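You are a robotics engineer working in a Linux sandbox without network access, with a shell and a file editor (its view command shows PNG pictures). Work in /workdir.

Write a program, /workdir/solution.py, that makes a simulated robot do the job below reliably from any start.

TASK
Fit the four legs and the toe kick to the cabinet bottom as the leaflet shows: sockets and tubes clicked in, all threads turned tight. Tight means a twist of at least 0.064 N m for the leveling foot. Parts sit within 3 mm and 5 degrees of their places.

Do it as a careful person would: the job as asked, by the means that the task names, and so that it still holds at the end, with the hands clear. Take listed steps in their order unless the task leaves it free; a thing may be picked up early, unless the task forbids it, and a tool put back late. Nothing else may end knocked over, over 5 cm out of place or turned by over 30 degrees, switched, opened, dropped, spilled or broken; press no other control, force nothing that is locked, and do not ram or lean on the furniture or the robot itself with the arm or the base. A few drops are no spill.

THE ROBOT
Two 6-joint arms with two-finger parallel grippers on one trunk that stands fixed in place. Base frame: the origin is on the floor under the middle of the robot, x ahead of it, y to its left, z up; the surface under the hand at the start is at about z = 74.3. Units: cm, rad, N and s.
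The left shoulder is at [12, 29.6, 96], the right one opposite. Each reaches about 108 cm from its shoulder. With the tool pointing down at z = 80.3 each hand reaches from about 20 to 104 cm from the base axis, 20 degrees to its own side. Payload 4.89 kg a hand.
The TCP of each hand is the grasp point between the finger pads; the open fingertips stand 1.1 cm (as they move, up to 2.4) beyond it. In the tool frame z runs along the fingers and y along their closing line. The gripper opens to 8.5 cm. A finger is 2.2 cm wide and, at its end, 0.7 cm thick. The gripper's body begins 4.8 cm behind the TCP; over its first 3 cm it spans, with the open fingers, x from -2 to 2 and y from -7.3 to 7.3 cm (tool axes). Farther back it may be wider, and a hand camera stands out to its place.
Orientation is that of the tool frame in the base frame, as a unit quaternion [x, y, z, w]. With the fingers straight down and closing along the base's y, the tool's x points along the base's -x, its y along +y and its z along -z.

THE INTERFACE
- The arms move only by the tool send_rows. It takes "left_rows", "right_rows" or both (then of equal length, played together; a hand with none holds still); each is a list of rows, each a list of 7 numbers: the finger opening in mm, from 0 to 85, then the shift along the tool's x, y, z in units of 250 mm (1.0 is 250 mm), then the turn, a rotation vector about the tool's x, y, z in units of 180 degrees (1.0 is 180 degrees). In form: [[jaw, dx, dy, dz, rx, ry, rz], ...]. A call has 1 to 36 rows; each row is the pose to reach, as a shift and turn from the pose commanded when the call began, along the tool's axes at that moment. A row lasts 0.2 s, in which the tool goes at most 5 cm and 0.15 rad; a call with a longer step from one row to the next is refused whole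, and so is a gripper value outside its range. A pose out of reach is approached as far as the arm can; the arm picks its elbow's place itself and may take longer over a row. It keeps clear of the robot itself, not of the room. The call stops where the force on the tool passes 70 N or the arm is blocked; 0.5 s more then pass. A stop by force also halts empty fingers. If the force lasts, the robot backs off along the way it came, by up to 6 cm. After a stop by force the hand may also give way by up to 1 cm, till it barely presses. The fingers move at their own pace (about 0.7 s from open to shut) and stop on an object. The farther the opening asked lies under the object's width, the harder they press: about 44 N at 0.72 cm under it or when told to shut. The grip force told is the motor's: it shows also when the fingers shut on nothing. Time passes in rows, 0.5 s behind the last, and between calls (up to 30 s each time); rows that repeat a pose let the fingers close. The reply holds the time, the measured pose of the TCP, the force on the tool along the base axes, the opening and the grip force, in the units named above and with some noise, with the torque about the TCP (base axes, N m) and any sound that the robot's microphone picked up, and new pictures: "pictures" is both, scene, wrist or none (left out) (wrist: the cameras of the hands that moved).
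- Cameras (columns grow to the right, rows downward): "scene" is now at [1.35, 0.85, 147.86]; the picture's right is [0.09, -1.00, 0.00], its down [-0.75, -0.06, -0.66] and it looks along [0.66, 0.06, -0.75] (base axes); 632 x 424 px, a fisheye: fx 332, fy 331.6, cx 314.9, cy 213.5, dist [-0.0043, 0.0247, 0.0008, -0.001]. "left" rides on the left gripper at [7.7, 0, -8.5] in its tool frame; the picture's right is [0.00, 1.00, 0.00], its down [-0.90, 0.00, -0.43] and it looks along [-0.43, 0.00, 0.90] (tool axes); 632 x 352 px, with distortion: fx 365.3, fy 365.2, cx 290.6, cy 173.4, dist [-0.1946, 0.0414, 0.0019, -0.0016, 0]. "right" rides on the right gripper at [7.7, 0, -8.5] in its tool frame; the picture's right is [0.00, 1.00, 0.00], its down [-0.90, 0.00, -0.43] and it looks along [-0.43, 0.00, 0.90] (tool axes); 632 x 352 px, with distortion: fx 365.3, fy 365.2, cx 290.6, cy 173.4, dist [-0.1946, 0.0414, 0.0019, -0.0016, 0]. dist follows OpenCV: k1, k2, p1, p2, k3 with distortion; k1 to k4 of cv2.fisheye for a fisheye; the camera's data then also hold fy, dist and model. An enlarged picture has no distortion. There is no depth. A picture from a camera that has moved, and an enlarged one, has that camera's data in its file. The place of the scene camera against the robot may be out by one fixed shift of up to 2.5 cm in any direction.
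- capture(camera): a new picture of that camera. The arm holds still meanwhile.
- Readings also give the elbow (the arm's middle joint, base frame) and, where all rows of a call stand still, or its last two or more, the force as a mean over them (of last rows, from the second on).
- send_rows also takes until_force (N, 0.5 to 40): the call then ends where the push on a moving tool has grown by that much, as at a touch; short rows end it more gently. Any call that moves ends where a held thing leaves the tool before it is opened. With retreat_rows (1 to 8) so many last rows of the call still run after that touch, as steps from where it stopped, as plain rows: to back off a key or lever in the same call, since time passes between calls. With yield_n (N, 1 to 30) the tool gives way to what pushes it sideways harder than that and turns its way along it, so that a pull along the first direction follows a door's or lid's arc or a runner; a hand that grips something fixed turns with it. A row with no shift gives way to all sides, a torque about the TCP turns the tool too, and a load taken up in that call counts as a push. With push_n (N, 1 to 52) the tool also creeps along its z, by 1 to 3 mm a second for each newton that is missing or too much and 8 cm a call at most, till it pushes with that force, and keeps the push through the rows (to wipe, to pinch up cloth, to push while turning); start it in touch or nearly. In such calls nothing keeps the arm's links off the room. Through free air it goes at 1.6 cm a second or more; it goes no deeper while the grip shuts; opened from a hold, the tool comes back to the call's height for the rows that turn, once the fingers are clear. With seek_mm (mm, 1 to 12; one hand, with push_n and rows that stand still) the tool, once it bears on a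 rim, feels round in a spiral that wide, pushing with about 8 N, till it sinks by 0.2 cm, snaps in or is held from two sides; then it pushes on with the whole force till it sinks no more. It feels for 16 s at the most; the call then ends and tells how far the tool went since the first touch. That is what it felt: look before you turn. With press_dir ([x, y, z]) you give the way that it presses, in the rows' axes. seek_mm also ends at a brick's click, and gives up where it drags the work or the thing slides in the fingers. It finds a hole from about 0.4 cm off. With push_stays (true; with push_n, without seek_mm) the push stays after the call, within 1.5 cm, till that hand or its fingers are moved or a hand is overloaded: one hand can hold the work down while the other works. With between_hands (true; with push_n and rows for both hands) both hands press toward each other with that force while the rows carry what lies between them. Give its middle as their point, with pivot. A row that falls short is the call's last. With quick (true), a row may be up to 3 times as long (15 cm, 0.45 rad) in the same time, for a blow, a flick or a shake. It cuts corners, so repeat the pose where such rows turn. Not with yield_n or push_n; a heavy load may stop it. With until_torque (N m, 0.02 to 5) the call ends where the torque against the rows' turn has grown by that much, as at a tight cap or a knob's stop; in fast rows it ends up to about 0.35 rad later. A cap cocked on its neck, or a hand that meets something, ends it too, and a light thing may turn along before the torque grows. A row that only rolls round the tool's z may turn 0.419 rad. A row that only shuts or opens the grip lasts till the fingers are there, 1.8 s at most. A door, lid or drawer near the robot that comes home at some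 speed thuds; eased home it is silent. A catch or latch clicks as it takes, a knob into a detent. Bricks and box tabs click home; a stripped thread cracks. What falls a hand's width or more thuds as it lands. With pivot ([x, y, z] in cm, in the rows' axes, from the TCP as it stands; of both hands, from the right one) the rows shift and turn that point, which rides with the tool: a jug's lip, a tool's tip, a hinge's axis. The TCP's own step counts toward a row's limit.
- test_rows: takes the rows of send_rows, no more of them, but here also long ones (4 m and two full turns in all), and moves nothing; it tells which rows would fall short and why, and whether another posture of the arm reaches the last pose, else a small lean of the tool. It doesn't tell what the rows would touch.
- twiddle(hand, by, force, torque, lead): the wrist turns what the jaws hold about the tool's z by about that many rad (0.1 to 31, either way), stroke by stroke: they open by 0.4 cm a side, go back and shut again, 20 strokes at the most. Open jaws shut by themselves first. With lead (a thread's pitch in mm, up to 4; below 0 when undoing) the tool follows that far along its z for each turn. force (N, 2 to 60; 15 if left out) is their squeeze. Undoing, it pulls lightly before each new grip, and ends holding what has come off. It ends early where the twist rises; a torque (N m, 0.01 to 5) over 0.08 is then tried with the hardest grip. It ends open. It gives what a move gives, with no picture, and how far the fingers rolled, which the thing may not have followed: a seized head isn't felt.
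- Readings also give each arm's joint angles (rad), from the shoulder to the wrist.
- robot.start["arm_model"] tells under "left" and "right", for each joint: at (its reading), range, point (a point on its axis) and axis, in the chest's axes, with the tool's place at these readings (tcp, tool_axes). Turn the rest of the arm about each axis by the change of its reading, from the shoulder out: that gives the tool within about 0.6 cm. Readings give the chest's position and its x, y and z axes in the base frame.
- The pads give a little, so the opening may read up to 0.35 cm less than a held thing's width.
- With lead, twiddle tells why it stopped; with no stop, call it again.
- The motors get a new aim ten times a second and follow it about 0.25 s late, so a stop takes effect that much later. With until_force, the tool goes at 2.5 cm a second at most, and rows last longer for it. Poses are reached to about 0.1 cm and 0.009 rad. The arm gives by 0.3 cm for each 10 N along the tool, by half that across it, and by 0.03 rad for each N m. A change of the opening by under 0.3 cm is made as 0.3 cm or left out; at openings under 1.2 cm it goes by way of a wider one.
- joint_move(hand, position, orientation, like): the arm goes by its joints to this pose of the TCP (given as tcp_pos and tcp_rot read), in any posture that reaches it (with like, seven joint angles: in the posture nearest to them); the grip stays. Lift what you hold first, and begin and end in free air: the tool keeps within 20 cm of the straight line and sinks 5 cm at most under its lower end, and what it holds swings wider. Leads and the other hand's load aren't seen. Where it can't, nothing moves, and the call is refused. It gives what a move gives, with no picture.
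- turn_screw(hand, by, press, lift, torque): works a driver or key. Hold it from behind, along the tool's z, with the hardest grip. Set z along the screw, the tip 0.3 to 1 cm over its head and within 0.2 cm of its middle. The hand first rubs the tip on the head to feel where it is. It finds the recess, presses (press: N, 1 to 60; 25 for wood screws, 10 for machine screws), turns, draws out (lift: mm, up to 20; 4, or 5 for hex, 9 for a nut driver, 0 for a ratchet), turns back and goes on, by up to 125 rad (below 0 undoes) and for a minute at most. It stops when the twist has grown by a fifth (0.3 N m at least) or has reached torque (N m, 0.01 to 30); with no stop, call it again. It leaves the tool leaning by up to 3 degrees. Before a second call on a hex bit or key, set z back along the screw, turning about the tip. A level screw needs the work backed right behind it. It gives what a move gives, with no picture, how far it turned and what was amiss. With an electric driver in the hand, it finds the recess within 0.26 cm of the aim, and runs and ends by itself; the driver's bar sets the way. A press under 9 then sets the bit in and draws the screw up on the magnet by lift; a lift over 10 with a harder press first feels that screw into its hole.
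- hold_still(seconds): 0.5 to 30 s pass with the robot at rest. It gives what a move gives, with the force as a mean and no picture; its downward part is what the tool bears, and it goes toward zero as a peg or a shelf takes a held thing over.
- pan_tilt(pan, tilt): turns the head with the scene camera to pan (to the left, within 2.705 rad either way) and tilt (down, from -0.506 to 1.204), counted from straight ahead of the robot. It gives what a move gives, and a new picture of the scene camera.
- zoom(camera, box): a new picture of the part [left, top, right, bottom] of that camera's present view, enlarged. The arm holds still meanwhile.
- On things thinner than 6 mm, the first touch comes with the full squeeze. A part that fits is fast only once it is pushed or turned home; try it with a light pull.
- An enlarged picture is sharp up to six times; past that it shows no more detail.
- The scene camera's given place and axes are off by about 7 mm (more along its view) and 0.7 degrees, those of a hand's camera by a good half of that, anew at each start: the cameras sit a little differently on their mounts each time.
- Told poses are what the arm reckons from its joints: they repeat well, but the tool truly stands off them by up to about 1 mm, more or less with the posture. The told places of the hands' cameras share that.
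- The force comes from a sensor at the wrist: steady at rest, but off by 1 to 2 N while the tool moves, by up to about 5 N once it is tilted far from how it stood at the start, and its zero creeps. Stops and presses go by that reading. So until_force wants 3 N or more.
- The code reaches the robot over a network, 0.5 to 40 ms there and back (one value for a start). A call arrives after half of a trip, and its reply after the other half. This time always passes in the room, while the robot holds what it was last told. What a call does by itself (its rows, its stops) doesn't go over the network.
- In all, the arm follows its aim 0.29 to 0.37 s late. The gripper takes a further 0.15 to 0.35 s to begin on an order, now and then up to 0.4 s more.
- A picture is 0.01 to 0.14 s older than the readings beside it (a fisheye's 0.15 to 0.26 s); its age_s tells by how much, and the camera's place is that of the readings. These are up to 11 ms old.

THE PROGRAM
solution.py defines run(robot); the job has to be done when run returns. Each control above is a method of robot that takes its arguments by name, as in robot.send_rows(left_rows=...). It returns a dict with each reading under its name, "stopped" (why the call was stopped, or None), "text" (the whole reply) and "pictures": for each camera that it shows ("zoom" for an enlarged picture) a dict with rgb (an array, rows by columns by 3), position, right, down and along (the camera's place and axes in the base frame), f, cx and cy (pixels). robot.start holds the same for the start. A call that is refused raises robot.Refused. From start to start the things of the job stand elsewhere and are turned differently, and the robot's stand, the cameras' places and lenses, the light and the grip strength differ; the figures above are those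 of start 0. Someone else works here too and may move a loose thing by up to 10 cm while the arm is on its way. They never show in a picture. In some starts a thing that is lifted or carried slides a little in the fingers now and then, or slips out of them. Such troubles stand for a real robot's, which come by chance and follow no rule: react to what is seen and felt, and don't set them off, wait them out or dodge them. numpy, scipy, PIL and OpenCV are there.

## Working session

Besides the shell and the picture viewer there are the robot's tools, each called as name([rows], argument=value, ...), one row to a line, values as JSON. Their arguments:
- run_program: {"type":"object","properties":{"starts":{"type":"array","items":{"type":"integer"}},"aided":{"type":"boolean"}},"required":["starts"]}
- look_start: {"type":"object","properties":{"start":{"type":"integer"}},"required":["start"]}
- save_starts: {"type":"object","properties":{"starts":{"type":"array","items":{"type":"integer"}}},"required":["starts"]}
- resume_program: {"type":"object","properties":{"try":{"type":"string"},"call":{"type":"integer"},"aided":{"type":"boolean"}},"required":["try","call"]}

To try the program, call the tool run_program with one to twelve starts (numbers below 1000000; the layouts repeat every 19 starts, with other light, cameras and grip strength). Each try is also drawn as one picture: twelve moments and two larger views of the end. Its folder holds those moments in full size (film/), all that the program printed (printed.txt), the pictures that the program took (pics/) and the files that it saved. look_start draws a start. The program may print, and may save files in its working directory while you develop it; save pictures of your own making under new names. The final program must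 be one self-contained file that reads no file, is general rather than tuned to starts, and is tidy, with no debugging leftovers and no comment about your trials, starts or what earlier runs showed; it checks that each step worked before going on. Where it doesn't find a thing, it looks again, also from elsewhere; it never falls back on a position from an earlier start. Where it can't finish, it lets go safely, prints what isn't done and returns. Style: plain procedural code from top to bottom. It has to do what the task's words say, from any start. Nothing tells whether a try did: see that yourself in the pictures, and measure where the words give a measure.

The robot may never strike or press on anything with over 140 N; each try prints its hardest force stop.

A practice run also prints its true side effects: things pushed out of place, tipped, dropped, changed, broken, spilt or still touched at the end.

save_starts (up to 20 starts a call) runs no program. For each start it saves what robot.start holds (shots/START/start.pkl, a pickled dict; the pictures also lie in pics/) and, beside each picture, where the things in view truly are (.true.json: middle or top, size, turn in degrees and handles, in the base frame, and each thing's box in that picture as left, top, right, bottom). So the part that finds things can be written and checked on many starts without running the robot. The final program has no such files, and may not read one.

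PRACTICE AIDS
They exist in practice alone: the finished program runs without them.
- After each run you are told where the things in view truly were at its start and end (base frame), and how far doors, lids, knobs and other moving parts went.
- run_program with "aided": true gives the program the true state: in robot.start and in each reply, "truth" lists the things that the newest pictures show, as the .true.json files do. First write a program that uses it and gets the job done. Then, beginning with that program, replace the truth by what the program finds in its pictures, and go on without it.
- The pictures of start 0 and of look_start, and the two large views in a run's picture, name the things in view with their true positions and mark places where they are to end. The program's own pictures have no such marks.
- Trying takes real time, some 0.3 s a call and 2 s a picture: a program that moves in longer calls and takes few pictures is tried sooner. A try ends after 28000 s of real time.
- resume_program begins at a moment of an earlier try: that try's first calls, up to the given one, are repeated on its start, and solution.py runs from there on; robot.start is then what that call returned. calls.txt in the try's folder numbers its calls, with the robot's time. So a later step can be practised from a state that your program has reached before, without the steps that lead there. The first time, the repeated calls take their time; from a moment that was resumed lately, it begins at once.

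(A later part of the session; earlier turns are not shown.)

run_program(starts=[3,4,6,7,10,14,15], aided=true)

```text
start 3: the program ran to its end; ended at 48 s after 30 calls; force stops 0; side effects: none; picture: runs/010_start3/film.png
truly, at the start (base frame, cm): toe kick clip middle [51.4, -32.1, 75.2], turned 152.0 degrees; toe kick clip middle [69.2, -32.1, 75.2], turned -108.0 degrees; toe kick board middle [76.4, -16.5, 79.5], turned -90.0 degrees; leg socket middle [75.5, 39.3, 75.8], turned -176.0 degrees; leg tube middle [82.7, 50.5, 75.7], turned -71.0 degrees; leveling foot middle [60.1, -31.0, 75.7], turned 47.0 degrees; leg socket middle [52.3, 55.8, 75.8], turned -18.0 degrees; leg tube middle [84.9, 18.8, 75.7], turned 70.0 degrees; leveling foot middle [50.7, -19.5, 75.7], turned -173.0 degrees; leg socket middle [67.5, 55.5, 75.8], turned 121.0 degrees; leg tube middle [72.0, 67.6, 75.7], turned 115.0 degrees; leveling foot middle [87.5, -16.8, 75.7], turned -95.0 degrees; leg socket middle [67.0, 38.2, 75.8], turned 4.0 degrees; leg tube middle [55.8, 45.9, 75.7], turned -28.0 degrees; leveling foot middle [67.5, -17.9, 75.7], turned 134.0 degrees; cabinet bottom panel middle [66.5, 16.0, 75.2], turned -90.0 degrees
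truly, at the end (base frame, cm): toe kick clip middle [51.4, -32.1, 75.2], turned 152.0 degrees; toe kick clip middle [69.2, -32.1, 75.2], turned -108.0 degrees; toe kick board middle [76.4, -16.5, 79.5], turned -90.0 degrees; leg socket middle [75.5, 39.3, 75.8], turned -176.0 degrees; leg tube middle [82.7, 50.5, 75.7], turned -71.0 degrees; leveling foot middle [60.1, -31.0, 75.7], turned 47.0 degrees; leg socket middle [52.3, 55.8, 75.8], turned -18.0 degrees; leg tube middle [84.9, 18.8, 75.7], turned 70.0 degrees; leveling foot middle [50.7, -19.5, 75.7], turned -173.0 degrees; leg socket middle [67.5, 55.5, 75.8], turned 121.0 degrees; leg tube middle [72.0, 67.6, 75.7], turned 115.0 degrees; leveling foot middle [87.5, -16.8, 75.7], turned -95.0 degrees; leg socket middle [67.0, 38.2, 75.8], turned 4.0 degrees; leg tube middle [55.8, 45.9, 75.7], turned -28.0 degrees; leveling foot middle [67.5, -17.9, 75.7], turned 134.0 degrees
left 0
left 0
left 0
right 0
right 0
right 0

start 4: the program ran to its end; ended at 48 s after 30 calls; force stops 0; side effects: none; picture: runs/010_start4/film.png
truly, at the start (base frame, cm): toe kick clip middle [79.7, -18.9, 75.2], turned 47.0 degrees; toe kick clip middle [78.9, -30.8, 75.2], turned 145.0 degrees; toe kick board middle [86.4, -16.5, 79.5], turned -90.0 degrees; leg socket middle [85.5, 44.4, 75.8], turned 4.0 degrees; leg tube middle [82.9, 37.9, 75.7], turned 1.0 degrees; leveling foot middle [78.9, -7.8, 76.5], turned 87.0 degrees; leg socket middle [71.3, 67.7, 75.8], turned -169.0 degrees; leg tube middle [70.3, 59.5, 75.7], turned 11.0 degrees; leveling foot middle [58.4, -21.9, 75.7], turned 18.0 degrees; leg socket middle [98.0, 51.7, 75.8], turned 170.0 degrees; leg tube middle [94.9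, 40.2, 75.7], turned -29.0 degrees; leveling foot middle [70.0, -23.8, 75.7], turned -177.0 degrees; leg socket middle [76.8, 47.5, 75.8], turned -82.0 degrees; leg tube middle [66.1, 46.1, 75.7], turned 31.0 degrees; leveling foot middle [68.4, -37.5, 75.7], turned -67.0 degrees; cabinet bottom panel middle [76.5, 16.0, 75.2], turned -90.0 degrees
truly, at the end (base frame, cm): toe kick clip middle [79.7, -18.9, 75.2], turned 47.0 degrees; toe kick clip middle [78.9, -30.8, 75.2], turned 145.0 degrees; toe kick board middle [86.4, -16.5, 79.5], turned -90.0 degrees; leg socket middle [85.5, 44.4, 75.8], turned 4.0 degrees; leg tube middle [82.9, 37.9, 75.7], turned 1.0 degrees; leveling foot middle [78.9, -7.8, 76.5], turned 87.0 degrees; leg socket middle [71.3, 67.7, 75.8], turned -169.0 degrees; leg tube middle [70.3, 59.5, 75.7], turned 11.0 degrees; leveling foot middle [58.4, -21.9, 75.7], turned 18.0 degrees; leg socket middle [98.0, 51.7, 75.8], turned 170.0 degrees; leg tube middle [94.9, 40.2, 75.7], turned -29.0 degrees; leveling foot middle [70.0, -23.8, 75.7], turned -177.0 degrees; leg socket middle [76.8, 47.5, 75.8], turned -82.0 degrees; leg tube middle [66.1, 46.1, 75.7], turned 31.0 degrees; leveling foot middle [68.4, -37.5, 75.7], turned -67.0 degrees
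left 0
left 0
left 0
right 4
right 0
right 4

start 6: the program ran to its end; ended at 49 s after 30 calls; force stops 0; side effects: none; picture: runs/010_start6/film.png
truly, at the start (base frame, cm): toe kick clip middle [69.8, -39.9, 75.2], turned -42.0 degrees; toe kick board middle [86.4, -31.5, 79.5], turned -90.0 degrees; leg socket middle [76.8, 49.5, 75.8], turned 151.0 degrees; leg tube middle [85.7, 40.3, 75.7], turned -66.0 degrees; leveling foot middle [60.0, -23.1, 75.7], turned 100.0 degrees; leg socket middle [108.6, 25.2, 75.8], turned -156.0 degrees; leg tube middle [95.7, 24.7, 75.7], turned 34.0 degrees; leveling foot middle [78.6, -21.2, 75.7], turned 27.0 degrees; leg socket middle [68.2, 22.2, 75.8], turned -166.0 degrees; leg tube middle [84.1, 29.4, 75.7], turned 56.0 degrees; leveling foot middle [93.4, -22.1, 75.7], turned 121.0 degrees; leg socket middle [74.4, 35.8, 75.8], turned 49.0 degrees; leg tube middle [63.0, 41.3, 75.7], turned 75.0 degrees; leveling foot middle [78.9, -32.4, 75.7], turned -168.0 degrees; cabinet bottom panel middle [76.5, 1.0, 75.2], turned -90.0 degrees
truly, at the end (base frame, cm): toe kick clip middle [69.8, -39.9, 75.2], turned -42.0 degrees; toe kick clip middle [95.8, -35.3, 75.2], turned -123.0 degrees; toe kick board middle [86.4, -31.5, 79.5], turned -90.0 degrees; leg socket middle [76.8, 49.5, 75.8], turned 151.0 degrees; leg tube middle [85.7, 40.3, 75.7], turned -66.0 degrees; leveling foot middle [60.0, -23.1, 75.7], turned 100.0 degrees; leg socket middle [108.6, 25.2, 75.8], turned -156.0 degrees; leg tube middle [95.7, 24.7, 75.7], turned 34.0 degrees; leveling foot middle [78.6, -21.2, 75.7], turned 27.0 degrees; leg socket middle [68.2, 22.2, 75.8], turned -166.0 degrees; leg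 tube middle [84.1, 29.4, 75.7], turned 56.0 degrees; leg socket middle [74.4, 35.8, 75.8], turned 49.0 degrees; leg tube middle [63.0, 41.3, 75.7], turned 75.0 degrees; leveling foot middle [78.9, -32.4, 75.7], turned -168.0 degrees
left 0
left 0
left 0
right 0
right 0
right 0

start 7: the program ran to its end; ended at 48 s after 30 calls; force stops 0; side effects: none; picture: runs/010_start7/film.png
truly, at the start (base frame, cm): toe kick clip middle [76.8, -46.0, 75.2], turned 175.0 degrees; toe kick clip middle [85.5, -34.1, 75.2], turned -164.0 degrees; toe kick board middle [91.4, -31.5, 79.5], turned -90.0 degrees; leg socket middle [73.9, 22.9, 75.8], turned 50.0 degrees; leg tube middle [85.5, 30.5, 75.7], turned 17.0 degrees; leveling foot middle [63.8, -20.6, 75.7], turned -30.0 degrees; leg socket middle [75.2, 31.9, 75.8], turned -105.0 degrees; leg tube middle [84.7, 22.9, 75.7], turned -157.0 degrees; leveling foot middle [85.2, -26.0, 75.7], turned -164.0 degrees; leg socket middle [85.7, 39.6, 75.8], turned -27.0 degrees; leg tube middle [104.6, 23.2, 75.7], turned 119.0 degrees; leveling foot middle [71.0, -18.0, 75.7], turned -175.0 degrees; leg socket middle [100.6, 47.8, 75.8], turned 168.0 degrees; leg tube middle [68.9, 44.2, 75.7], turned -128.0 degrees; leveling foot middle [64.3, -35.9, 76.5], turned 138.0 degrees; cabinet bottom panel middle [81.5, 1.0, 75.2], turned -90.0 degrees
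truly, at the end (base frame, cm): toe kick clip middle [76.8, -46.0, 75.2], turned 175.0 degrees; toe kick clip middle [85.5, -34.1, 75.2], turned -164.0 degrees; toe kick board middle [91.4, -31.5, 79.5], turned -90.0 degrees; leg socket middle [73.9, 22.9, 75.8], turned 50.0 degrees; leg tube middle [85.5, 30.5, 75.7], turned 17.0 degrees; leveling foot middle [63.8, -20.6, 75.7], turned -30.0 degrees; leg socket middle [75.2, 31.9, 75.8], turned -105.0 degrees; leg tube middle [84.7, 22.9, 75.7], turned -157.0 degrees; leveling foot middle [85.2, -26.0, 75.7], turned -164.0 degrees; leg socket middle [85.7, 39.6, 75.8], turned -27.0 degrees; leg tube middle [104.6, 23.2, 75.7], turned 119.0 degrees; leveling foot middle [71.0, -18.0, 75.7], turned -175.0 degrees; leg socket middle [100.6, 47.8, 75.8], turned 168.0 degrees; leg tube middle [68.9, 44.2, 75.7], turned -128.0 degrees; leveling foot middle [64.3, -35.9, 76.5], turned 138.0 degrees
left 0
left 0
left 0
right 0
right 0
right 0

start 10: the program ran to its end; ended at 48 s after 30 calls; force stops 0; side effects: none; picture: runs/010_start10/film.png
truly, at the start (base frame, cm): toe kick clip middle [78.8, -48.2, 75.2], turned 89.0 degrees; toe kick board middle [91.4, -36.5, 79.5], turned -90.0 degrees; leg socket middle [72.0, 21.9, 75.8], turned 11.0 degrees; leg tube middle [79.8, 23.5, 75.7], turned 77.0 degrees; leveling foot middle [69.8, -42.8, 75.7], turned 88.0 degrees; leg socket middle [75.3, 39.8, 75.8], turned 172.0 degrees; leg tube middle [84.2, 39.9, 75.7], turned -72.0 degrees; leveling foot middle [103.6, -28.4, 75.7], turned 159.0 degrees; leg socket middle [63.5, 8.2, 75.8], turned 88.0 degrees; leg tube middle [81.1, 14.2, 75.7], turned -13.0 degrees; leveling foot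 middle [85.2, -25.1, 75.7], turned 19.0 degrees; leg socket middle [93.6, 17.4, 75.8], turned -55.0 degrees; leg tube middle [100.7, 21.4, 75.7], turned 70.0 degrees; leveling foot middle [72.7, -56.2, 75.7], turned 54.0 degrees; cabinet bottom panel middle [81.5, -4.0, 75.2], turned -90.0 degrees
truly, at the end (base frame, cm): toe kick clip middle [78.8, -48.2, 75.2], turned 89.0 degrees; toe kick board middle [91.4, -36.5, 79.5], turned -90.0 degrees; leg socket middle [72.0, 21.9, 75.8], turned 11.0 degrees; leg tube middle [79.8, 23.5, 75.7], turned 77.0 degrees; leveling foot middle [69.8, -42.8, 75.7], turned 88.0 degrees; leg socket middle [75.3, 39.8, 75.8], turned 172.0 degrees; leg tube middle [84.2, 39.9, 75.7], turned -72.0 degrees; leveling foot middle [103.6, -28.4, 75.7], turned 159.0 degrees; leg socket middle [63.5, 8.2, 75.8], turned 88.0 degrees; leg tube middle [81.1, 14.2, 75.7], turned -13.0 degrees; leveling foot middle [85.2, -25.1, 75.7], turned 19.0 degrees; leg socket middle [93.6, 17.4, 75.8], turned -55.0 degrees; leg tube middle [100.7, 21.4, 75.7], turned 70.0 degrees; leveling foot middle [72.7, -56.2, 75.7], turned 54.0 degrees
left 0
left 0
left 0
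right 0
right 0
right 0

start 14: the program ran to its end; ended at 48 s after 30 calls; force stops 0; side effects: none; picture: runs/010_start14/film.png
truly, at the start (base frame, cm): toe kick clip middle [63.7, -46.5, 75.2], turned -84.0 degrees; toe kick clip middle [50.1, -34.2, 75.2], turned 54.0 degrees; toe kick board middle [76.4, -26.5, 79.5], turned -90.0 degrees; leg socket middle [55.1, 36.9, 75.8], turned -1.0 degrees; leg tube middle [69.6, 33.6, 75.7], turned -73.0 degrees; leveling foot middle [52.1, -13.0, 75.7], turned -13.0 degrees; leg socket middle [70.3, 43.4, 75.8], turned -154.0 degrees; leg tube middle [84.5, 44.9, 75.7], turned -54.0 degrees; leveling foot middle [83.1, -30.3, 75.7], turned -20.0 degrees; leg socket middle [89.3, 37.2, 75.8], turned 82.0 degrees; leg tube middle [74.2, 57.0, 75.7], turned -86.0 degrees; leveling foot middle [68.4, -16.2, 75.7], turned 69.0 degrees; leg socket middle [80.5, 31.6, 75.8], turned 95.0 degrees; leg tube middle [84.2, 51.3, 75.7], turned 2.0 degrees; leveling foot middle [64.3, -29.9, 75.7], turned 159.0 degrees; cabinet bottom panel middle [66.5, 6.0, 75.2], turned -90.0 degrees
truly, at the end (base frame, cm): toe kick clip middle [63.7, -46.5, 75.2], turned -84.0 degrees; toe kick clip middle [50.1, -34.2, 75.2], turned 54.0 degrees; toe kick board middle [76.4, -26.5, 79.5], turned -90.0 degrees; leg socket middle [55.1, 36.9, 75.8], turned -1.0 degrees; leg tube middle [69.6, 33.6, 75.7], turned -73.0 degrees; leveling foot middle [52.1, -13.0, 75.7], turned -13.0 degrees; leg socket middle [70.3, 43.4, 75.8], turned -154.0 degrees; leg tube middle [84.5, 44.9, 75.7], turned -54.0 degrees; leveling foot middle [83.1, -30.3, 75.7], turned -20.0 degrees; leg socket middle [89.3,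 37.2, 75.8], turned 82.0 degrees; leg tube middle [74.2, 57.0, 75.7], turned -86.0 degrees; leveling foot middle [68.4, -16.2, 75.7], turned 69.0 degrees; leg socket middle [80.5, 31.6, 75.8], turned 95.0 degrees; leg tube middle [84.2, 51.3, 75.7], turned 2.0 degrees; leveling foot middle [64.3, -29.9, 75.7], turned 159.0 degrees
left 0
left 0
left 0
right 0
right 0
right 0

start 15: the program ran to its end; ended at 50 s after 30 calls; force stops 0; side effects: none; picture: runs/010_start15/film.png
truly, at the start (base frame, cm): toe kick clip middle [67.2, -47.1, 75.2], turned -68.0 degrees; toe kick clip middle [49.7, -39.1, 75.2], turned 44.0 degrees; toe kick board middle [76.4, -26.5, 79.5], turned -90.0 degrees; leg socket middle [68.2, 35.4, 75.8], turned 71.0 degrees; leg tube middle [73.6, 46.0, 75.7], turned 58.0 degrees; leveling foot middle [49.3, -18.7, 75.7], turned 80.0 degrees; leg socket middle [48.1, 30.6, 75.8], turned 0.0 degrees; leg tube middle [56.3, 32.1, 75.7], turned -148.0 degrees; leveling foot middle [59.3, -33.9, 75.7], turned -127.0 degrees; leg socket middle [84.5, 57.3, 75.8], turned 132.0 degrees; leg tube middle [73.1, 27.6, 75.7], turned 170.0 degrees; leveling foot middle [70.3, -17.0, 75.7], turned -161.0 degrees; leg socket middle [83.5, 39.2, 75.8], turned 173.0 degrees; leg tube middle [52.5, 45.4, 75.7], turned -142.0 degrees; leveling foot middle [69.4, -26.0, 75.7], turned -23.0 degrees; cabinet bottom panel middle [66.5, 6.0, 75.2], turned -90.0 degrees
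truly, at the end (base frame, cm): toe kick clip middle [67.2, -47.1, 75.2], turned -68.0 degrees; toe kick clip middle [49.7, -39.1, 75.2], turned 44.0 degrees; toe kick board middle [76.4, -26.5, 79.5], turned -90.0 degrees; leg socket middle [68.2, 35.4, 75.8], turned 71.0 degrees; leg tube middle [73.6, 46.0, 75.7], turned 58.0 degrees; leveling foot middle [49.3, -18.7, 75.7], turned 80.0 degrees; leg socket middle [48.1, 30.6, 75.8], turned 0.0 degrees; leg tube middle [56.3, 32.1, 75.7], turned -148.0 degrees; leveling foot middle [59.3, -33.9, 75.7], turned -127.0 degrees; leg socket middle [84.5, 57.3, 75.8], turned 132.0 degrees; leg tube middle [73.1, 27.6, 75.7], turned 170.0 degrees; leveling foot middle [70.3, -17.0, 75.7], turned -161.0 degrees; leg socket middle [83.5, 39.2, 75.8], turned 173.0 degrees; leg tube middle [52.5, 45.4, 75.7], turned -142.0 degrees; leveling foot middle [69.4, -26.0, 75.7], turned -23.0 degrees
left 0
left 0
left 0
right 0
right 0
right 0
```

```bash
cd /workdir; ls -la --time-style=full-iso runs/010*/log.pkl
```

```text
-rw-r--r-- 1 agent agent 11787213 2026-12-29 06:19:08.725527054 +0000 runs/010_start10/log.pkl
-rw-r--r-- 1 agent agent 11788501 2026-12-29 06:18:37.181525724 +0000 runs/010_start14/log.pkl
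-rw-r--r-- 1 agent agent 11788516 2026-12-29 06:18:39.205525809 +0000 runs/010_start15/log.pkl
-rw-r--r-- 1 agent agent 11788356 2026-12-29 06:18:34.913525628 +0000 runs/010_start3/log.pkl
-rw-r--r-- 1 agent agent 11788516 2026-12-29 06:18:36.489525694 +0000 runs/010_start4/log.pkl
-rw-r--r-- 1 agent agent 11787678 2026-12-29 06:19:09.053527068 +0000 runs/010_start6/log.pkl
-rw-r--r-- 1 agent agent 11788356 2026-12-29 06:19:05.565526921 +0000 runs/010_start7/log.pkl
```

```bash
cd /workdir; cat mont.py; cat > v1.py <<'E'
import pickle,sys,numpy as np,cv2,glob
L={}
for f in sorted(glob.glob('runs/0*_start*/log.pkl')):
    if f.startswith('runs/004'): continue
    L[int(f.split('start')[1].split('/')[0])]=pickle.load(open(f,'rb'))
def img(l):
    p=list(l[1]['pictures'].values())[0]; return p['rgb'][:,:,::-1]
if __name__=='__main__':
    ks=sorted(L)
    print(ks,[l[0] for l in L[3]])
    for nm,i in (('zl',2),('zr',3)):
        ims=[cv2.resize(img(L[k][i]),(474,474),interpolation=cv2.INTER_AREA) for k in ks]
        cv2.imwrite(f'tmp/{nm}.png',np.vstack([np.hstack(ims[:4]),np.hstack(ims[4:])]))
E
python3 v1.py
```

```text
import sys, cv2, numpy as np
def mont(files, out, cols=2, scale=1.0, labels=True):
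    ims=[cv2.imread(f) if isinstance(f,str) else f for f in files]
    ims=[cv2.resize(i,None,fx=scale,fy=scale,interpolation=cv2.INTER_AREA if scale<1 else cv2.INTER_CUBIC) for i in ims]
    h=max(i.shape[0] for i in ims); w=max(i.shape[1] for i in ims)
    rows=(len(ims)+cols-1)//cols
    M=np.zeros((rows*h,cols*w,3),np.uint8)
    for k,i in enumerate(ims):
        i=i.copy()
        if labels and isinstance(files[k],str):
            p=files[k].split('/')
            cv2.putText(i,(p[-3] if len(p)>2 else '')+'/'+p[-1],(3,14),0,0.45,(0,255,255),1)
        M[k//cols*h:k//cols*h+i.shape[0],k%cols*w:k%cols*w+i.shape[1]]=i
    cv2.imwrite(out,M)
if __name__=='__main__':
    mont(sys.argv[4:],sys.argv[1],int(sys.argv[2]),float(sys.argv[3]))
[3, 4, 6, 7, 9, 10, 14, 15] ['scene', 'zoom', 'zoom', 'zoom', 'calleft', 'calleft', 'calleft', 'leg socket', 'leg tube', 'calright', 'calright', 'calright', 'toe kick clip', 'leveling foot', 'toe kick board']
```

View /workdir/tmp/zl.png

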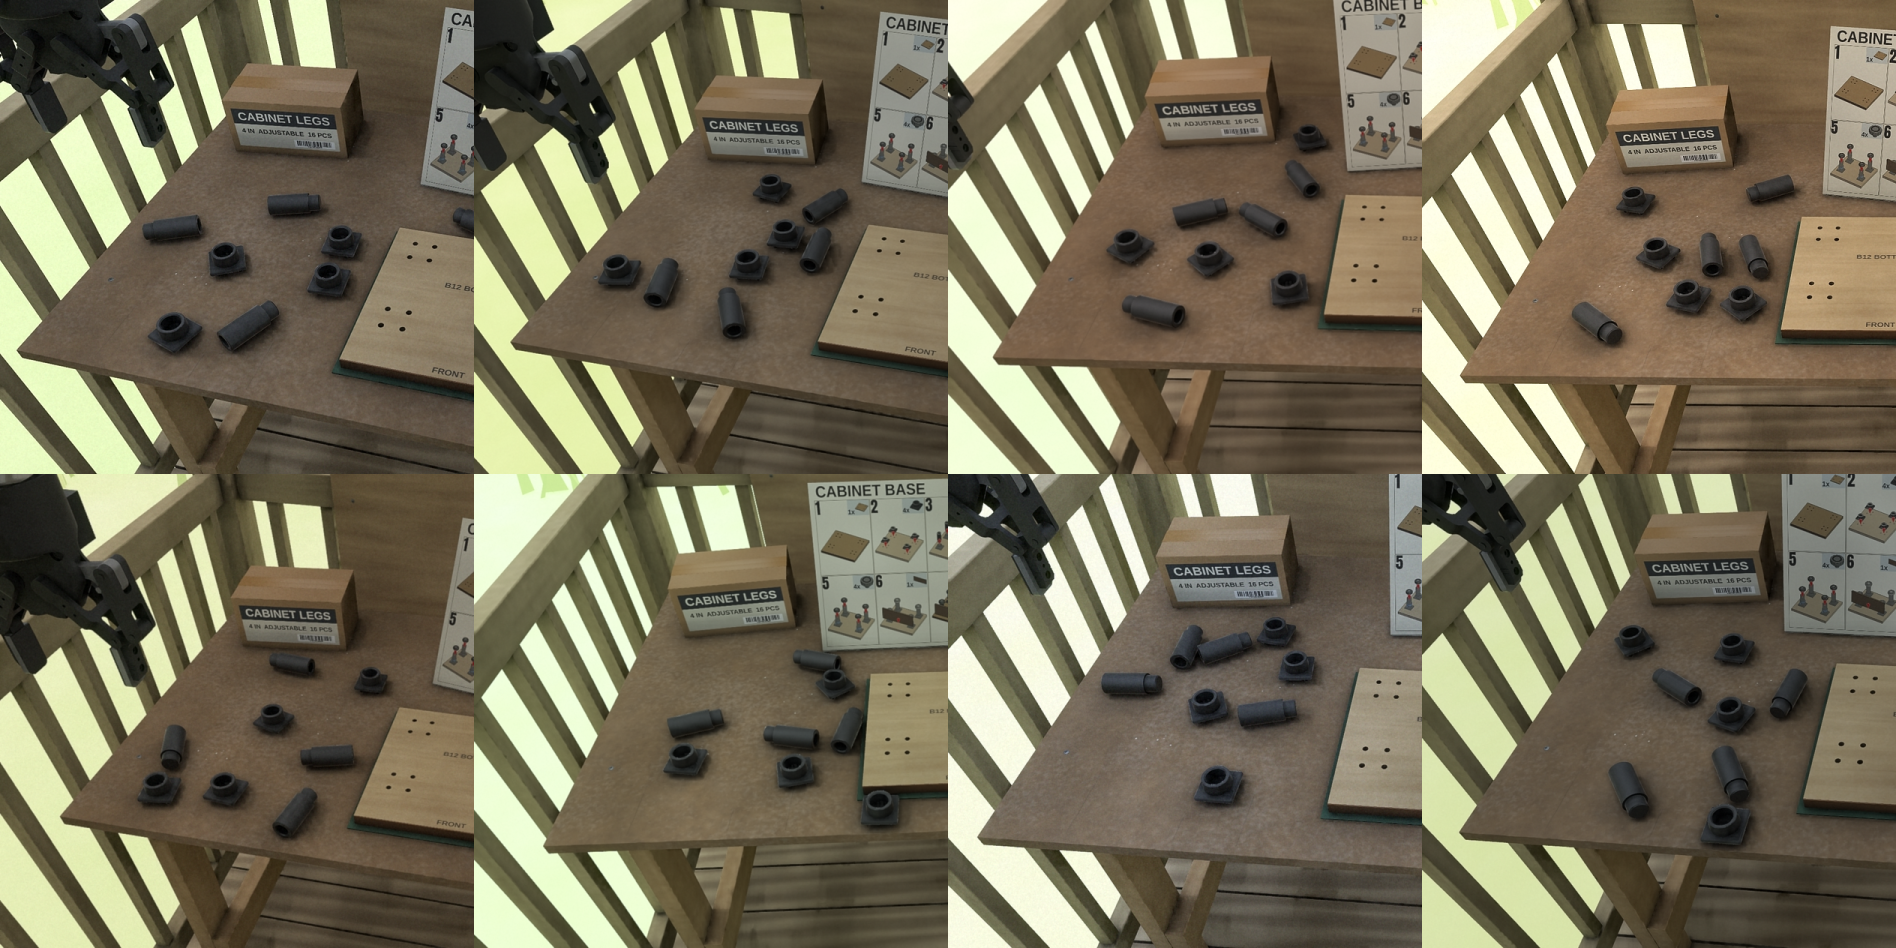

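View /workdir/tmp/zr.png

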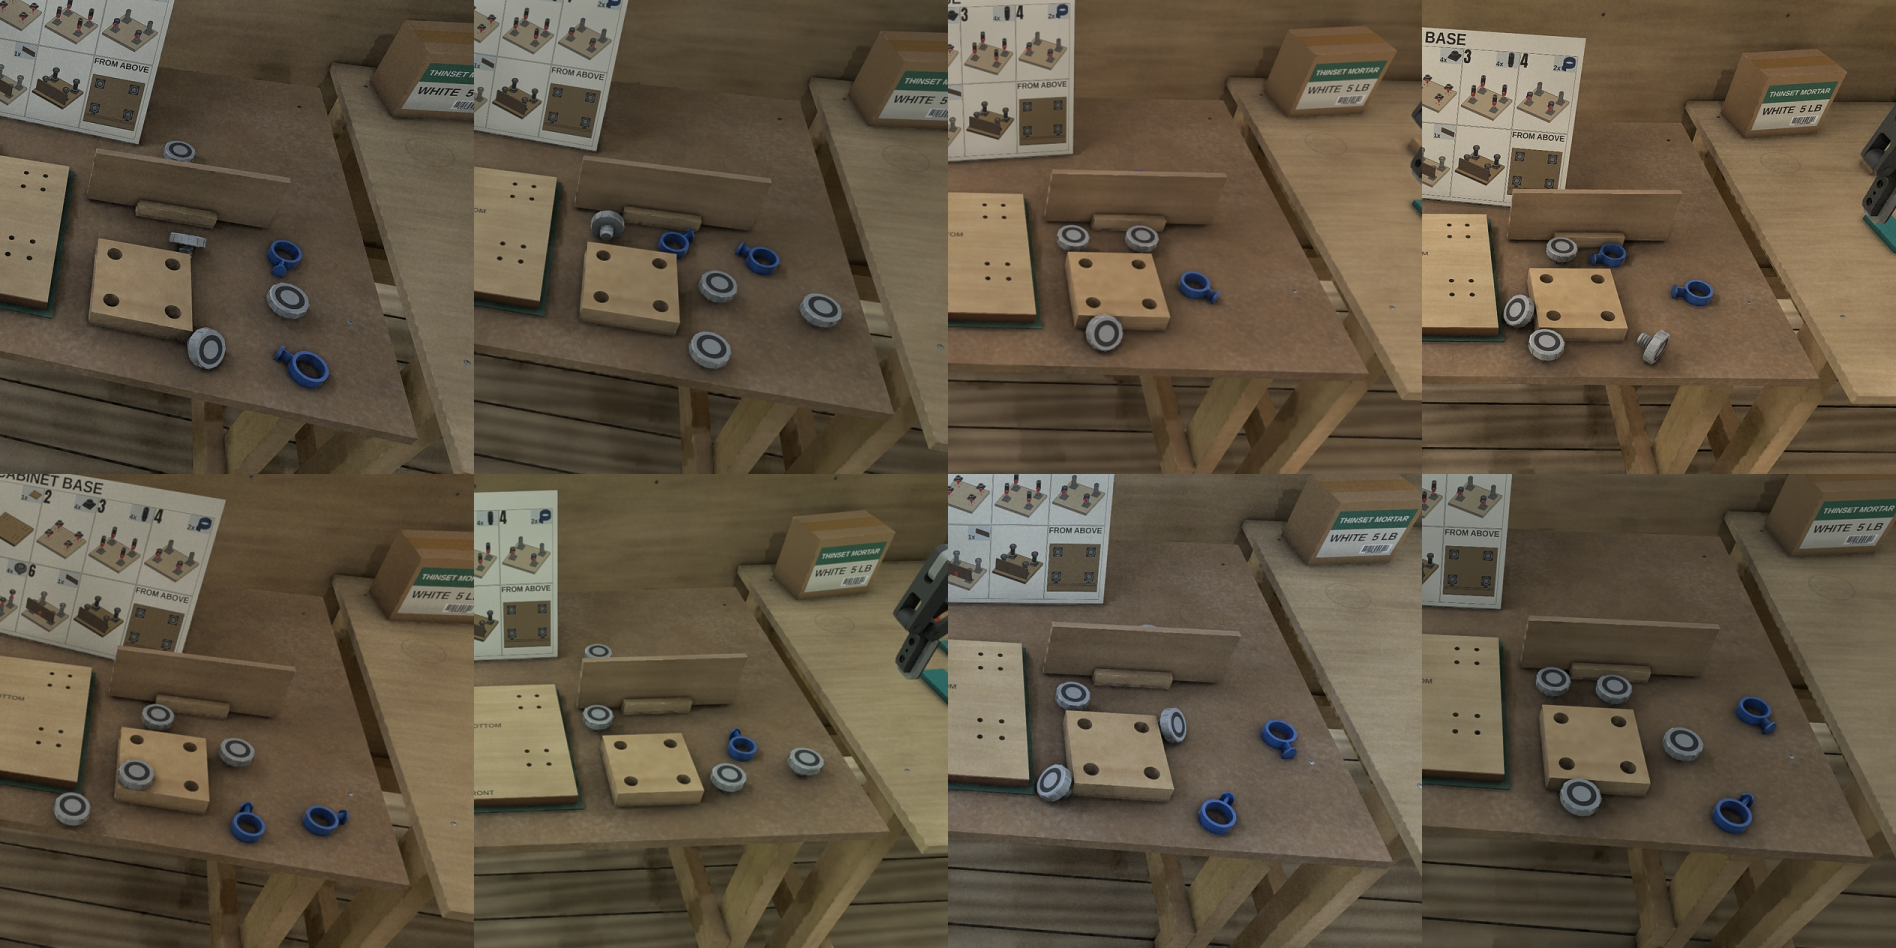

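```bash
cd /workdir; cat > v2.py <<'E'
from v1 import *
ims=[img(L[k][i]) for k,i in [(3,4),(3,5),(4,6),(7,7),(10,8),(14,8),(4,12),(4,13),(7,13),(3,13),(6,14),(14,13)]]
cv2.imwrite('tmp/w.png',np.vstack([np.hstack(ims[i:i+3]) for i in (0,3,6,9)]))
E
python3 v2.py
```

```text
(no output)
```

View /workdir/tmp/w.png

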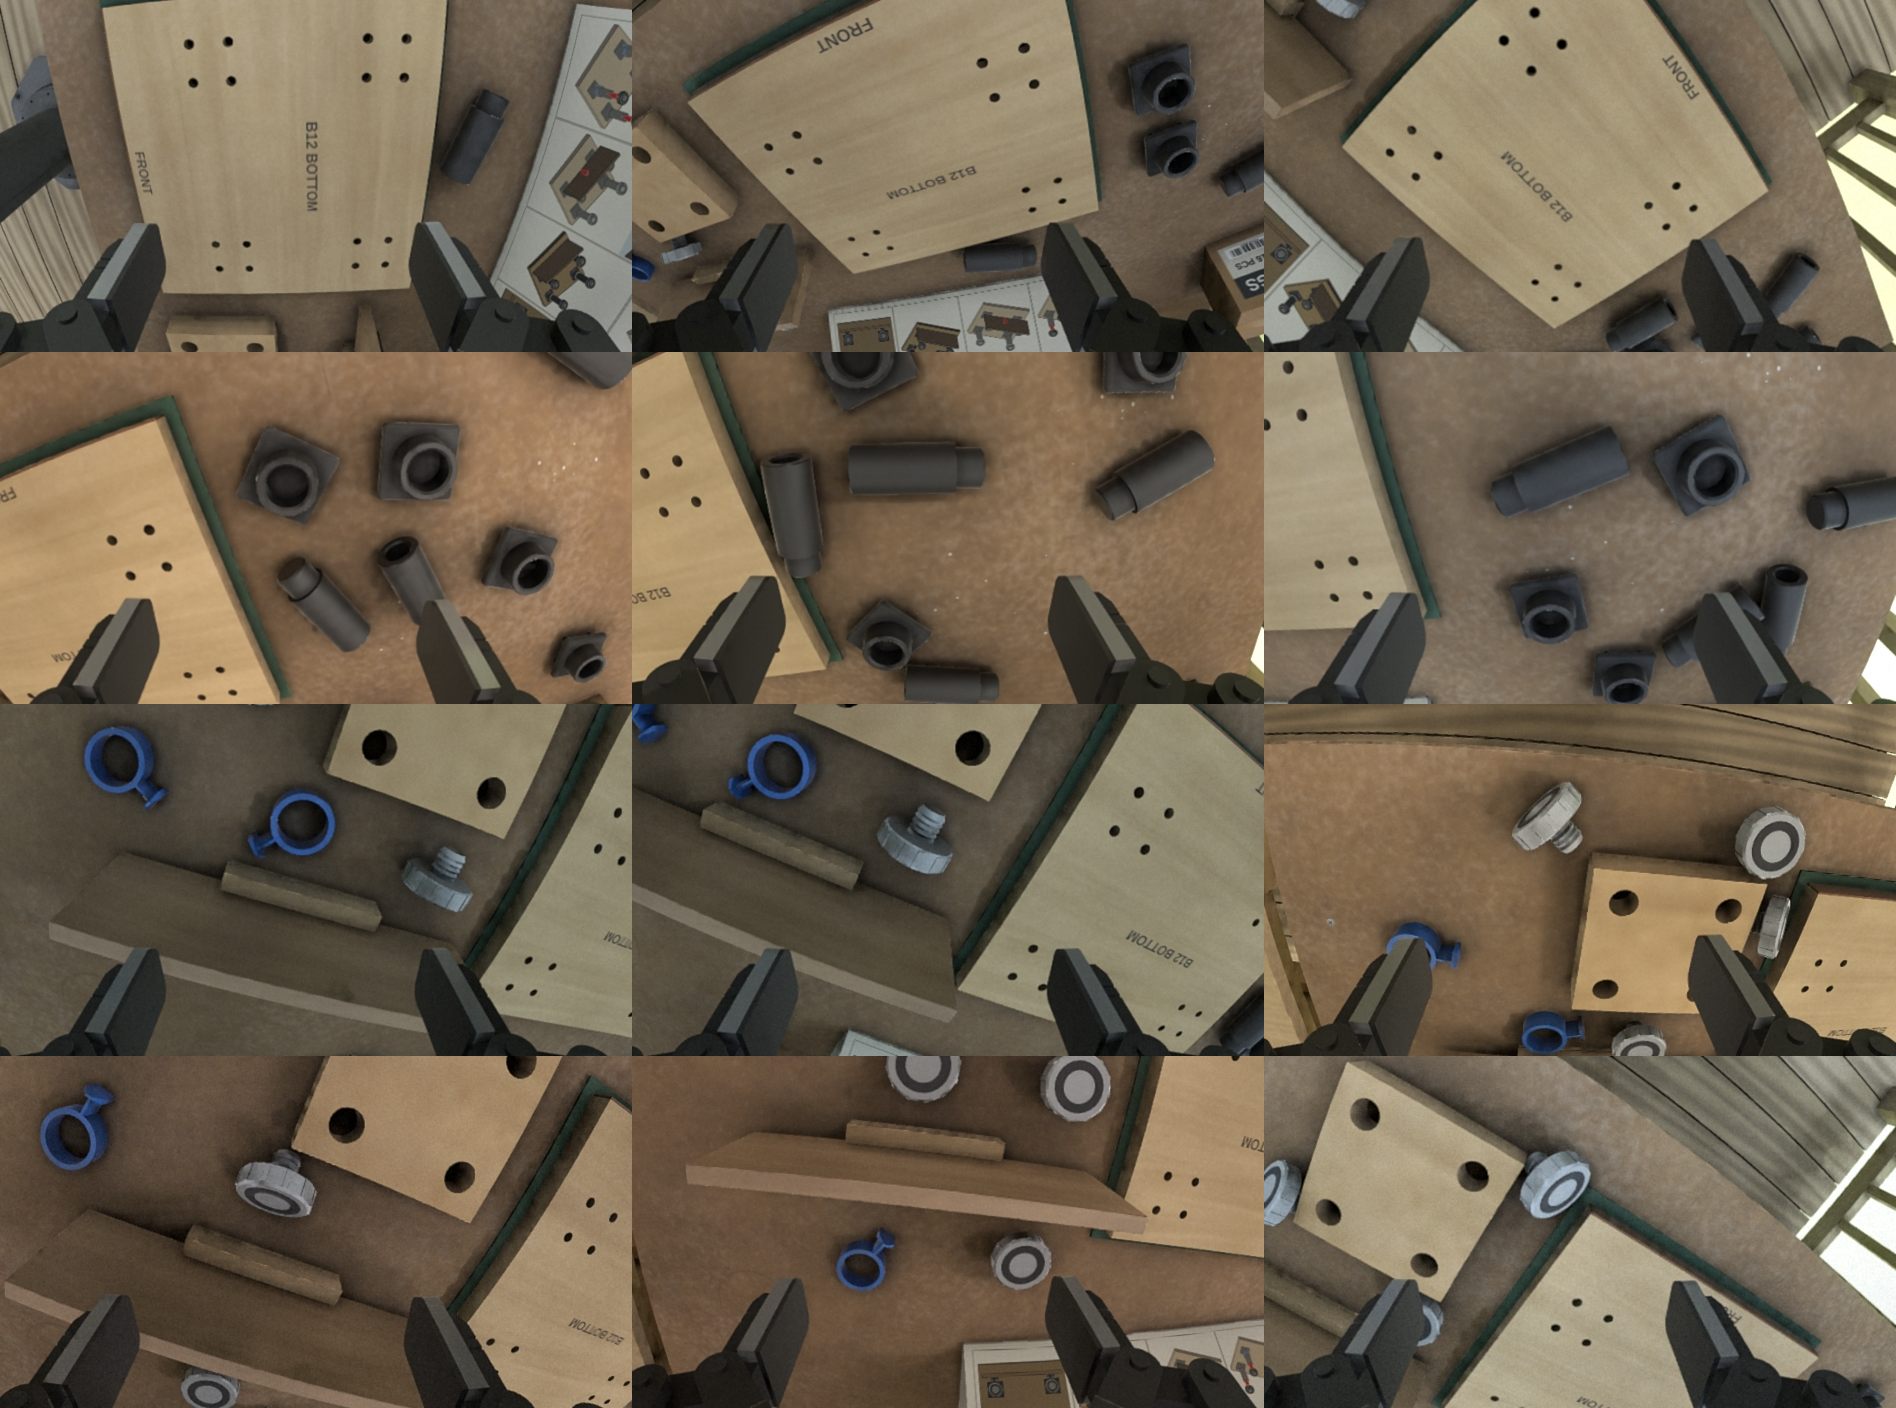

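```bash
cd /workdir; cat > v3.py <<'E'
from v1 import *
np.set_printoptions(precision=2,suppress=True,linewidth=170)
def pix(p,X):
    q=(np.atleast_2d(X)-p['position'])@np.array([p['right'],p['down'],p['along']]).T
    xy=q[:,:2]/q[:,2:]
    if 'dist' in p and p['dist'] is not None and len(p['dist'])==5:
        r2=(xy**2).sum(1)[:,None]; xy=xy*(1+p['dist'][0]*r2+p['dist'][1]*r2**2)
    return xy*p['f']+[p['cx'],p['cy']]
def col(p,X,k=3):
    u=pix(p,X)[0].round().astype(int); im=p['rgb']
    if not(k<u[0]<im.shape[1]-k and k<u[1]<im.shape[0]-k): return None
    c=np.median(im[u[1]-k:u[1]+k+1,u[0]-k:u[0]+k+1].reshape(-1,3),axis=0)+1.
    return np.array([c.mean(),np.log(c[0]/c[2]),np.log(c[1]/np.sqrt(c[0]*c[2]))])
def colpx(p,u,k=3):
    im=p['rgb']; c=np.median(im[u[1]-k:u[1]+k+1,u[0]-k:u[0]+k+1].reshape(-1,3),axis=0)+1.
    return np.array([c.mean(),np.log(c[0]/c[2]),np.log(c[1]/np.sqrt(c[0]*c[2]))])
for k in (3,4,7,14):
    P=[t for t in L[k][0][1]['truth'] if 'panel' in t['name']][0]['centre']
    print('start',k)
    for i,l in enumerate(L[k]):
        if i in(0,6,11): continue
        p=list(l[1]['pictures'].values())[0]
        c=p['rgb'].reshape(-1,3)+1.
        print(i,l[0][:8],'mean',int(c.mean()),'medRB %.2f'%np.median(np.log(c[:,0]/c[:,2])),'panel',col(p,[P[0]-4,P[1],76.1]),'finger',colpx(p,(130,290)) if i>3 else '', ('f %.0f %.0f %.0f'%(p['f'],p['cx'],p['cy']),p['along']) if i<4 and k==3 else '')
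E
python3 v3.py
```

```text
Traceback (most recent call last):
  File "/workdir/v3.py", line 18, in <module>
    P=[t for t in L[k][0][1]['truth'] if 'panel' in t['name']][0]['centre']
      ~~~~~~~~~~~~~~~~~~~~~~~~~~~~~~~~~~~~~~~~~~~~~~~~~~~~~~~~^^^
IndexError: list index out of range
```

```bash
cd /workdir; python3 - <<'E'
import pickle,cv2,numpy as np
log=pickle.load(open('runs/004_start2/log.pkl','rb'))
ims=[log[i][2]['pictures']['zoom']['rgb'][:,:,::-1] for i in (26,29,28)]
import glob,json
fs=sorted(glob.glob('runs/00[5-8]_start2/pics/*.png')); print([f[5:8]+f.split('/')[-1] for f in fs])
cv2.imwrite('tmp/a.png',np.hstack(ims))
E
```

```text
['005000_left.png', '005000_right.png', '005000_scene.png', '005023_left.png', '005030_zoom.png', '005033_left.png', '005048_left.png', '005050_left.png', '005058_zoom.png', '005060_left.png', '005077_left.png', '005079_left.png', '005087_zoom.png', '005089_left.png', '005105_left.png', '005107_left.png', '005114_zoom.png', '005116_left.png', '005131_left.png', '006132_left.png', '006135_left.png', '006142_left.png', '006146_left.png', '006147_zoom.png', '006159_left.png', '006162_left.png', '006169_left.png', '006174_left.png', '006175_zoom.png', '006188_left.png', '006192_left.png', '006198_left.png', '006203_left.png', '006204_zoom.png', '006217_left.png', '006220_left.png', '007222_left.png', '007232_left.png', '007250_right.png', '007256_right.png', '007258_right.png', '007264_right.png', '007271_right.png', '007273_right.png', '007278_right.png', '007280_right.png', '007287_right.png', '007293_right.png', '007295_right.png', '007300_right.png', '007302_right.png', '007311_right.png', '007316_right.png', '007321_right.png', '007327_right.png', '008328_right.png', '008331_right.png', '008333_right.png', '008335_right.png',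 '008347_right.png', '008353_right.png', '008361_right.png', '008370_right.png', '008377_right.png', '008388_right.png', '008390_right.png', '008404_right.png', '008417_right.png', '008419_right.png', '008428_right.png', '008434_right.png', '008435_zoom.png', '008439_right.png', '008445_zoom.png']
```

View /workdir/tmp/a.png

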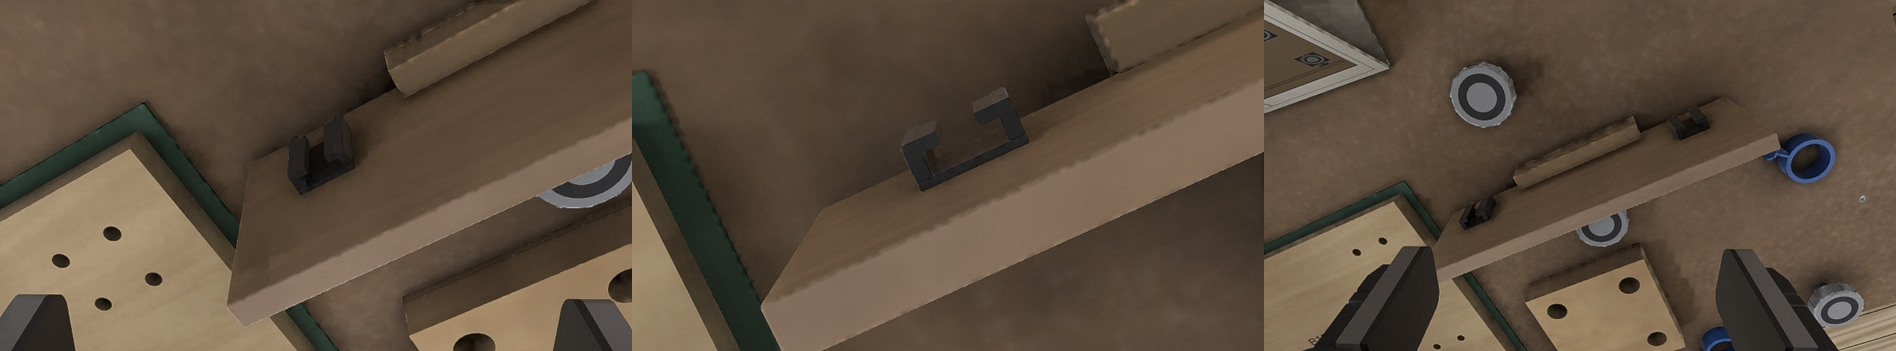

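```bash
cd /workdir; sed -i "s/for t in L\[k\]\[0\]\[1\]\['truth'\]/for l in L[k] for t in l[1]['truth']/" v3.py; python3 v3.py
```

```text
start 3
1 zoom mean 96 medRB 0.32 panel [119.67   0.31   0.04] finger  ('f 1702 279 280', array([ 0.68,  0.16, -0.72]))
2 zoom mean 100 medRB 0.31 panel [117.33   0.33   0.05] finger  ('f 886 618 376', array([ 0.68,  0.16, -0.72]))
3 zoom mean 77 medRB 0.34 panel None finger  ('f 829 -56 253', array([ 0.68,  0.16, -0.72]))
4 calleft mean 107 medRB 0.30 panel [137.67   0.32   0.06] finger [42.33  0.05  0.02] 
5 calleft mean 93 medRB 0.32 panel [131.67   0.34   0.06] finger [49.33  0.02  0.05] 
7 leg sock mean 86 medRB 0.31 panel None finger [47.    0.02  0.03] 
8 leg tube mean 91 medRB 0.31 panel None finger [45.67  0.04  0.04] 
9 calright mean 110 medRB 0.39 panel [150.67   0.39   0.05] finger [58.33  0.1   0.02] 
10 calright mean 111 medRB 0.39 panel [139.67   0.4    0.06] finger [48.    0.15  0.03] 
12 toe kick mean 83 medRB 0.41 panel None finger [43.67  0.12  0.01] 
13 leveling mean 83 medRB 0.44 panel None finger [44.67  0.13 -0.02] 
14 toe kick mean 89 medRB 0.42 panel None finger [49.33  0.12  0.02] 
start 4
1 zoom mean 94 medRB 0.35 panel [119.67   0.37   0.07] finger  
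2 zoom mean 100 medRB 0.34 panel [120.     0.36   0.07] finger  
3 zoom mean 76 medRB 0.39 panel None finger  
4 calleft mean 98 medRB 0.31 panel [123.     0.33   0.07] finger [35.67  0.08  0.01] 
5 calleft mean 102 medRB 0.32 panel [145.33   0.32   0.07] finger [51.    0.02  0.03] 
7 leg sock mean 85 medRB 0.30 panel None finger [42.67  0.05  0.05] 
8 leg tube mean 89 medRB 0.31 panel None finger [45.33  0.02  0.05] 
9 calright mean 114 medRB 0.23 panel [158.     0.23   0.07] finger [59.67 -0.02  0.06] 
10 calright mean 104 medRB 0.24 panel [135.     0.24   0.07] finger [45.67 -0.02  0.08] 
12 toe kick mean 77 medRB 0.28 panel None finger [39.   -0.03  0.04] 
13 leveling mean 86 medRB 0.26 panel [131.67   0.24   0.08] finger [44.   -0.02  0.03] 
14 toe kick mean 83 medRB 0.27 panel None finger [39.67 -0.05  0.05] 
start 7
1 zoom mean 117 medRB 0.47 panel [150.67   0.45   0.06] finger  
2 zoom mean 122 medRB 0.48 panel None finger  
3 zoom mean 94 medRB 0.51 panel None finger  
4 calleft mean 137 medRB 0.50 panel [162.     0.51   0.07] finger [53.33  0.27  0.03] 
5 calleft mean 125 medRB 0.51 panel [170.33   0.5    0.06] finger [63.    0.21  0.03] 
7 leg sock mean 105 medRB 0.51 panel [150.67   0.52   0.08] finger [54.    0.24  0.04] 
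8 leg tube mean 122 medRB 0.50 panel None finger [71.67  0.2   0.03] 
9 calright mean 133 medRB 0.46 panel [185.67   0.44   0.07] finger [67.    0.18  0.05] 
10 calright mean 140 medRB 0.46 panel [189.67   0.46   0.08] finger [70.    0.16  0.07] 
12 toe kick mean 91 medRB 0.52 panel None finger [45.33  0.22  0.03] 
13 leveling mean 96 medRB 0.50 panel [154.67   0.47   0.08] finger [52.67  0.23  0.04] 
14 toe kick mean 99 medRB 0.51 panel None finger [59.67  0.17  0.04] 
start 14
1 zoom mean 111 medRB 0.23 panel [134.33   0.22   0.05] finger  
2 zoom mean 113 medRB 0.23 panel None finger  
3 zoom mean 93 medRB 0.27 panel None finger  
4 calleft mean 125 medRB 0.26 panel [154.     0.26   0.05] finger [54.67  0.02  0.01] 
5 calleft mean 108 medRB 0.27 panel [140.33   0.28   0.06] finger [54.33  0.02  0.05] 
7 leg sock mean 110 medRB 0.28 panel None finger [57.    0.    0.05] 
8 leg tube mean 100 medRB 0.27 panel None finger [59.67  0.    0.03] 
9 calright mean 138 medRB 0.21 panel [191.67   0.21   0.05] finger [65.33 -0.02  0.04] 
10 calright mean 111 medRB 0.22 panel [150.     0.22   0.06] finger [50.67 -0.04  0.04] 
12 toe kick mean 111 medRB 0.27 panel None finger [53.33 -0.06  0.05] 
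13 leveling mean 113 medRB 0.22 panel [153.67   0.23   0.06] finger [56.    0.04  0.05] 
14 toe kick mean 97 medRB 0.27 panel None finger [48.67 -0.04  0.04] 
```

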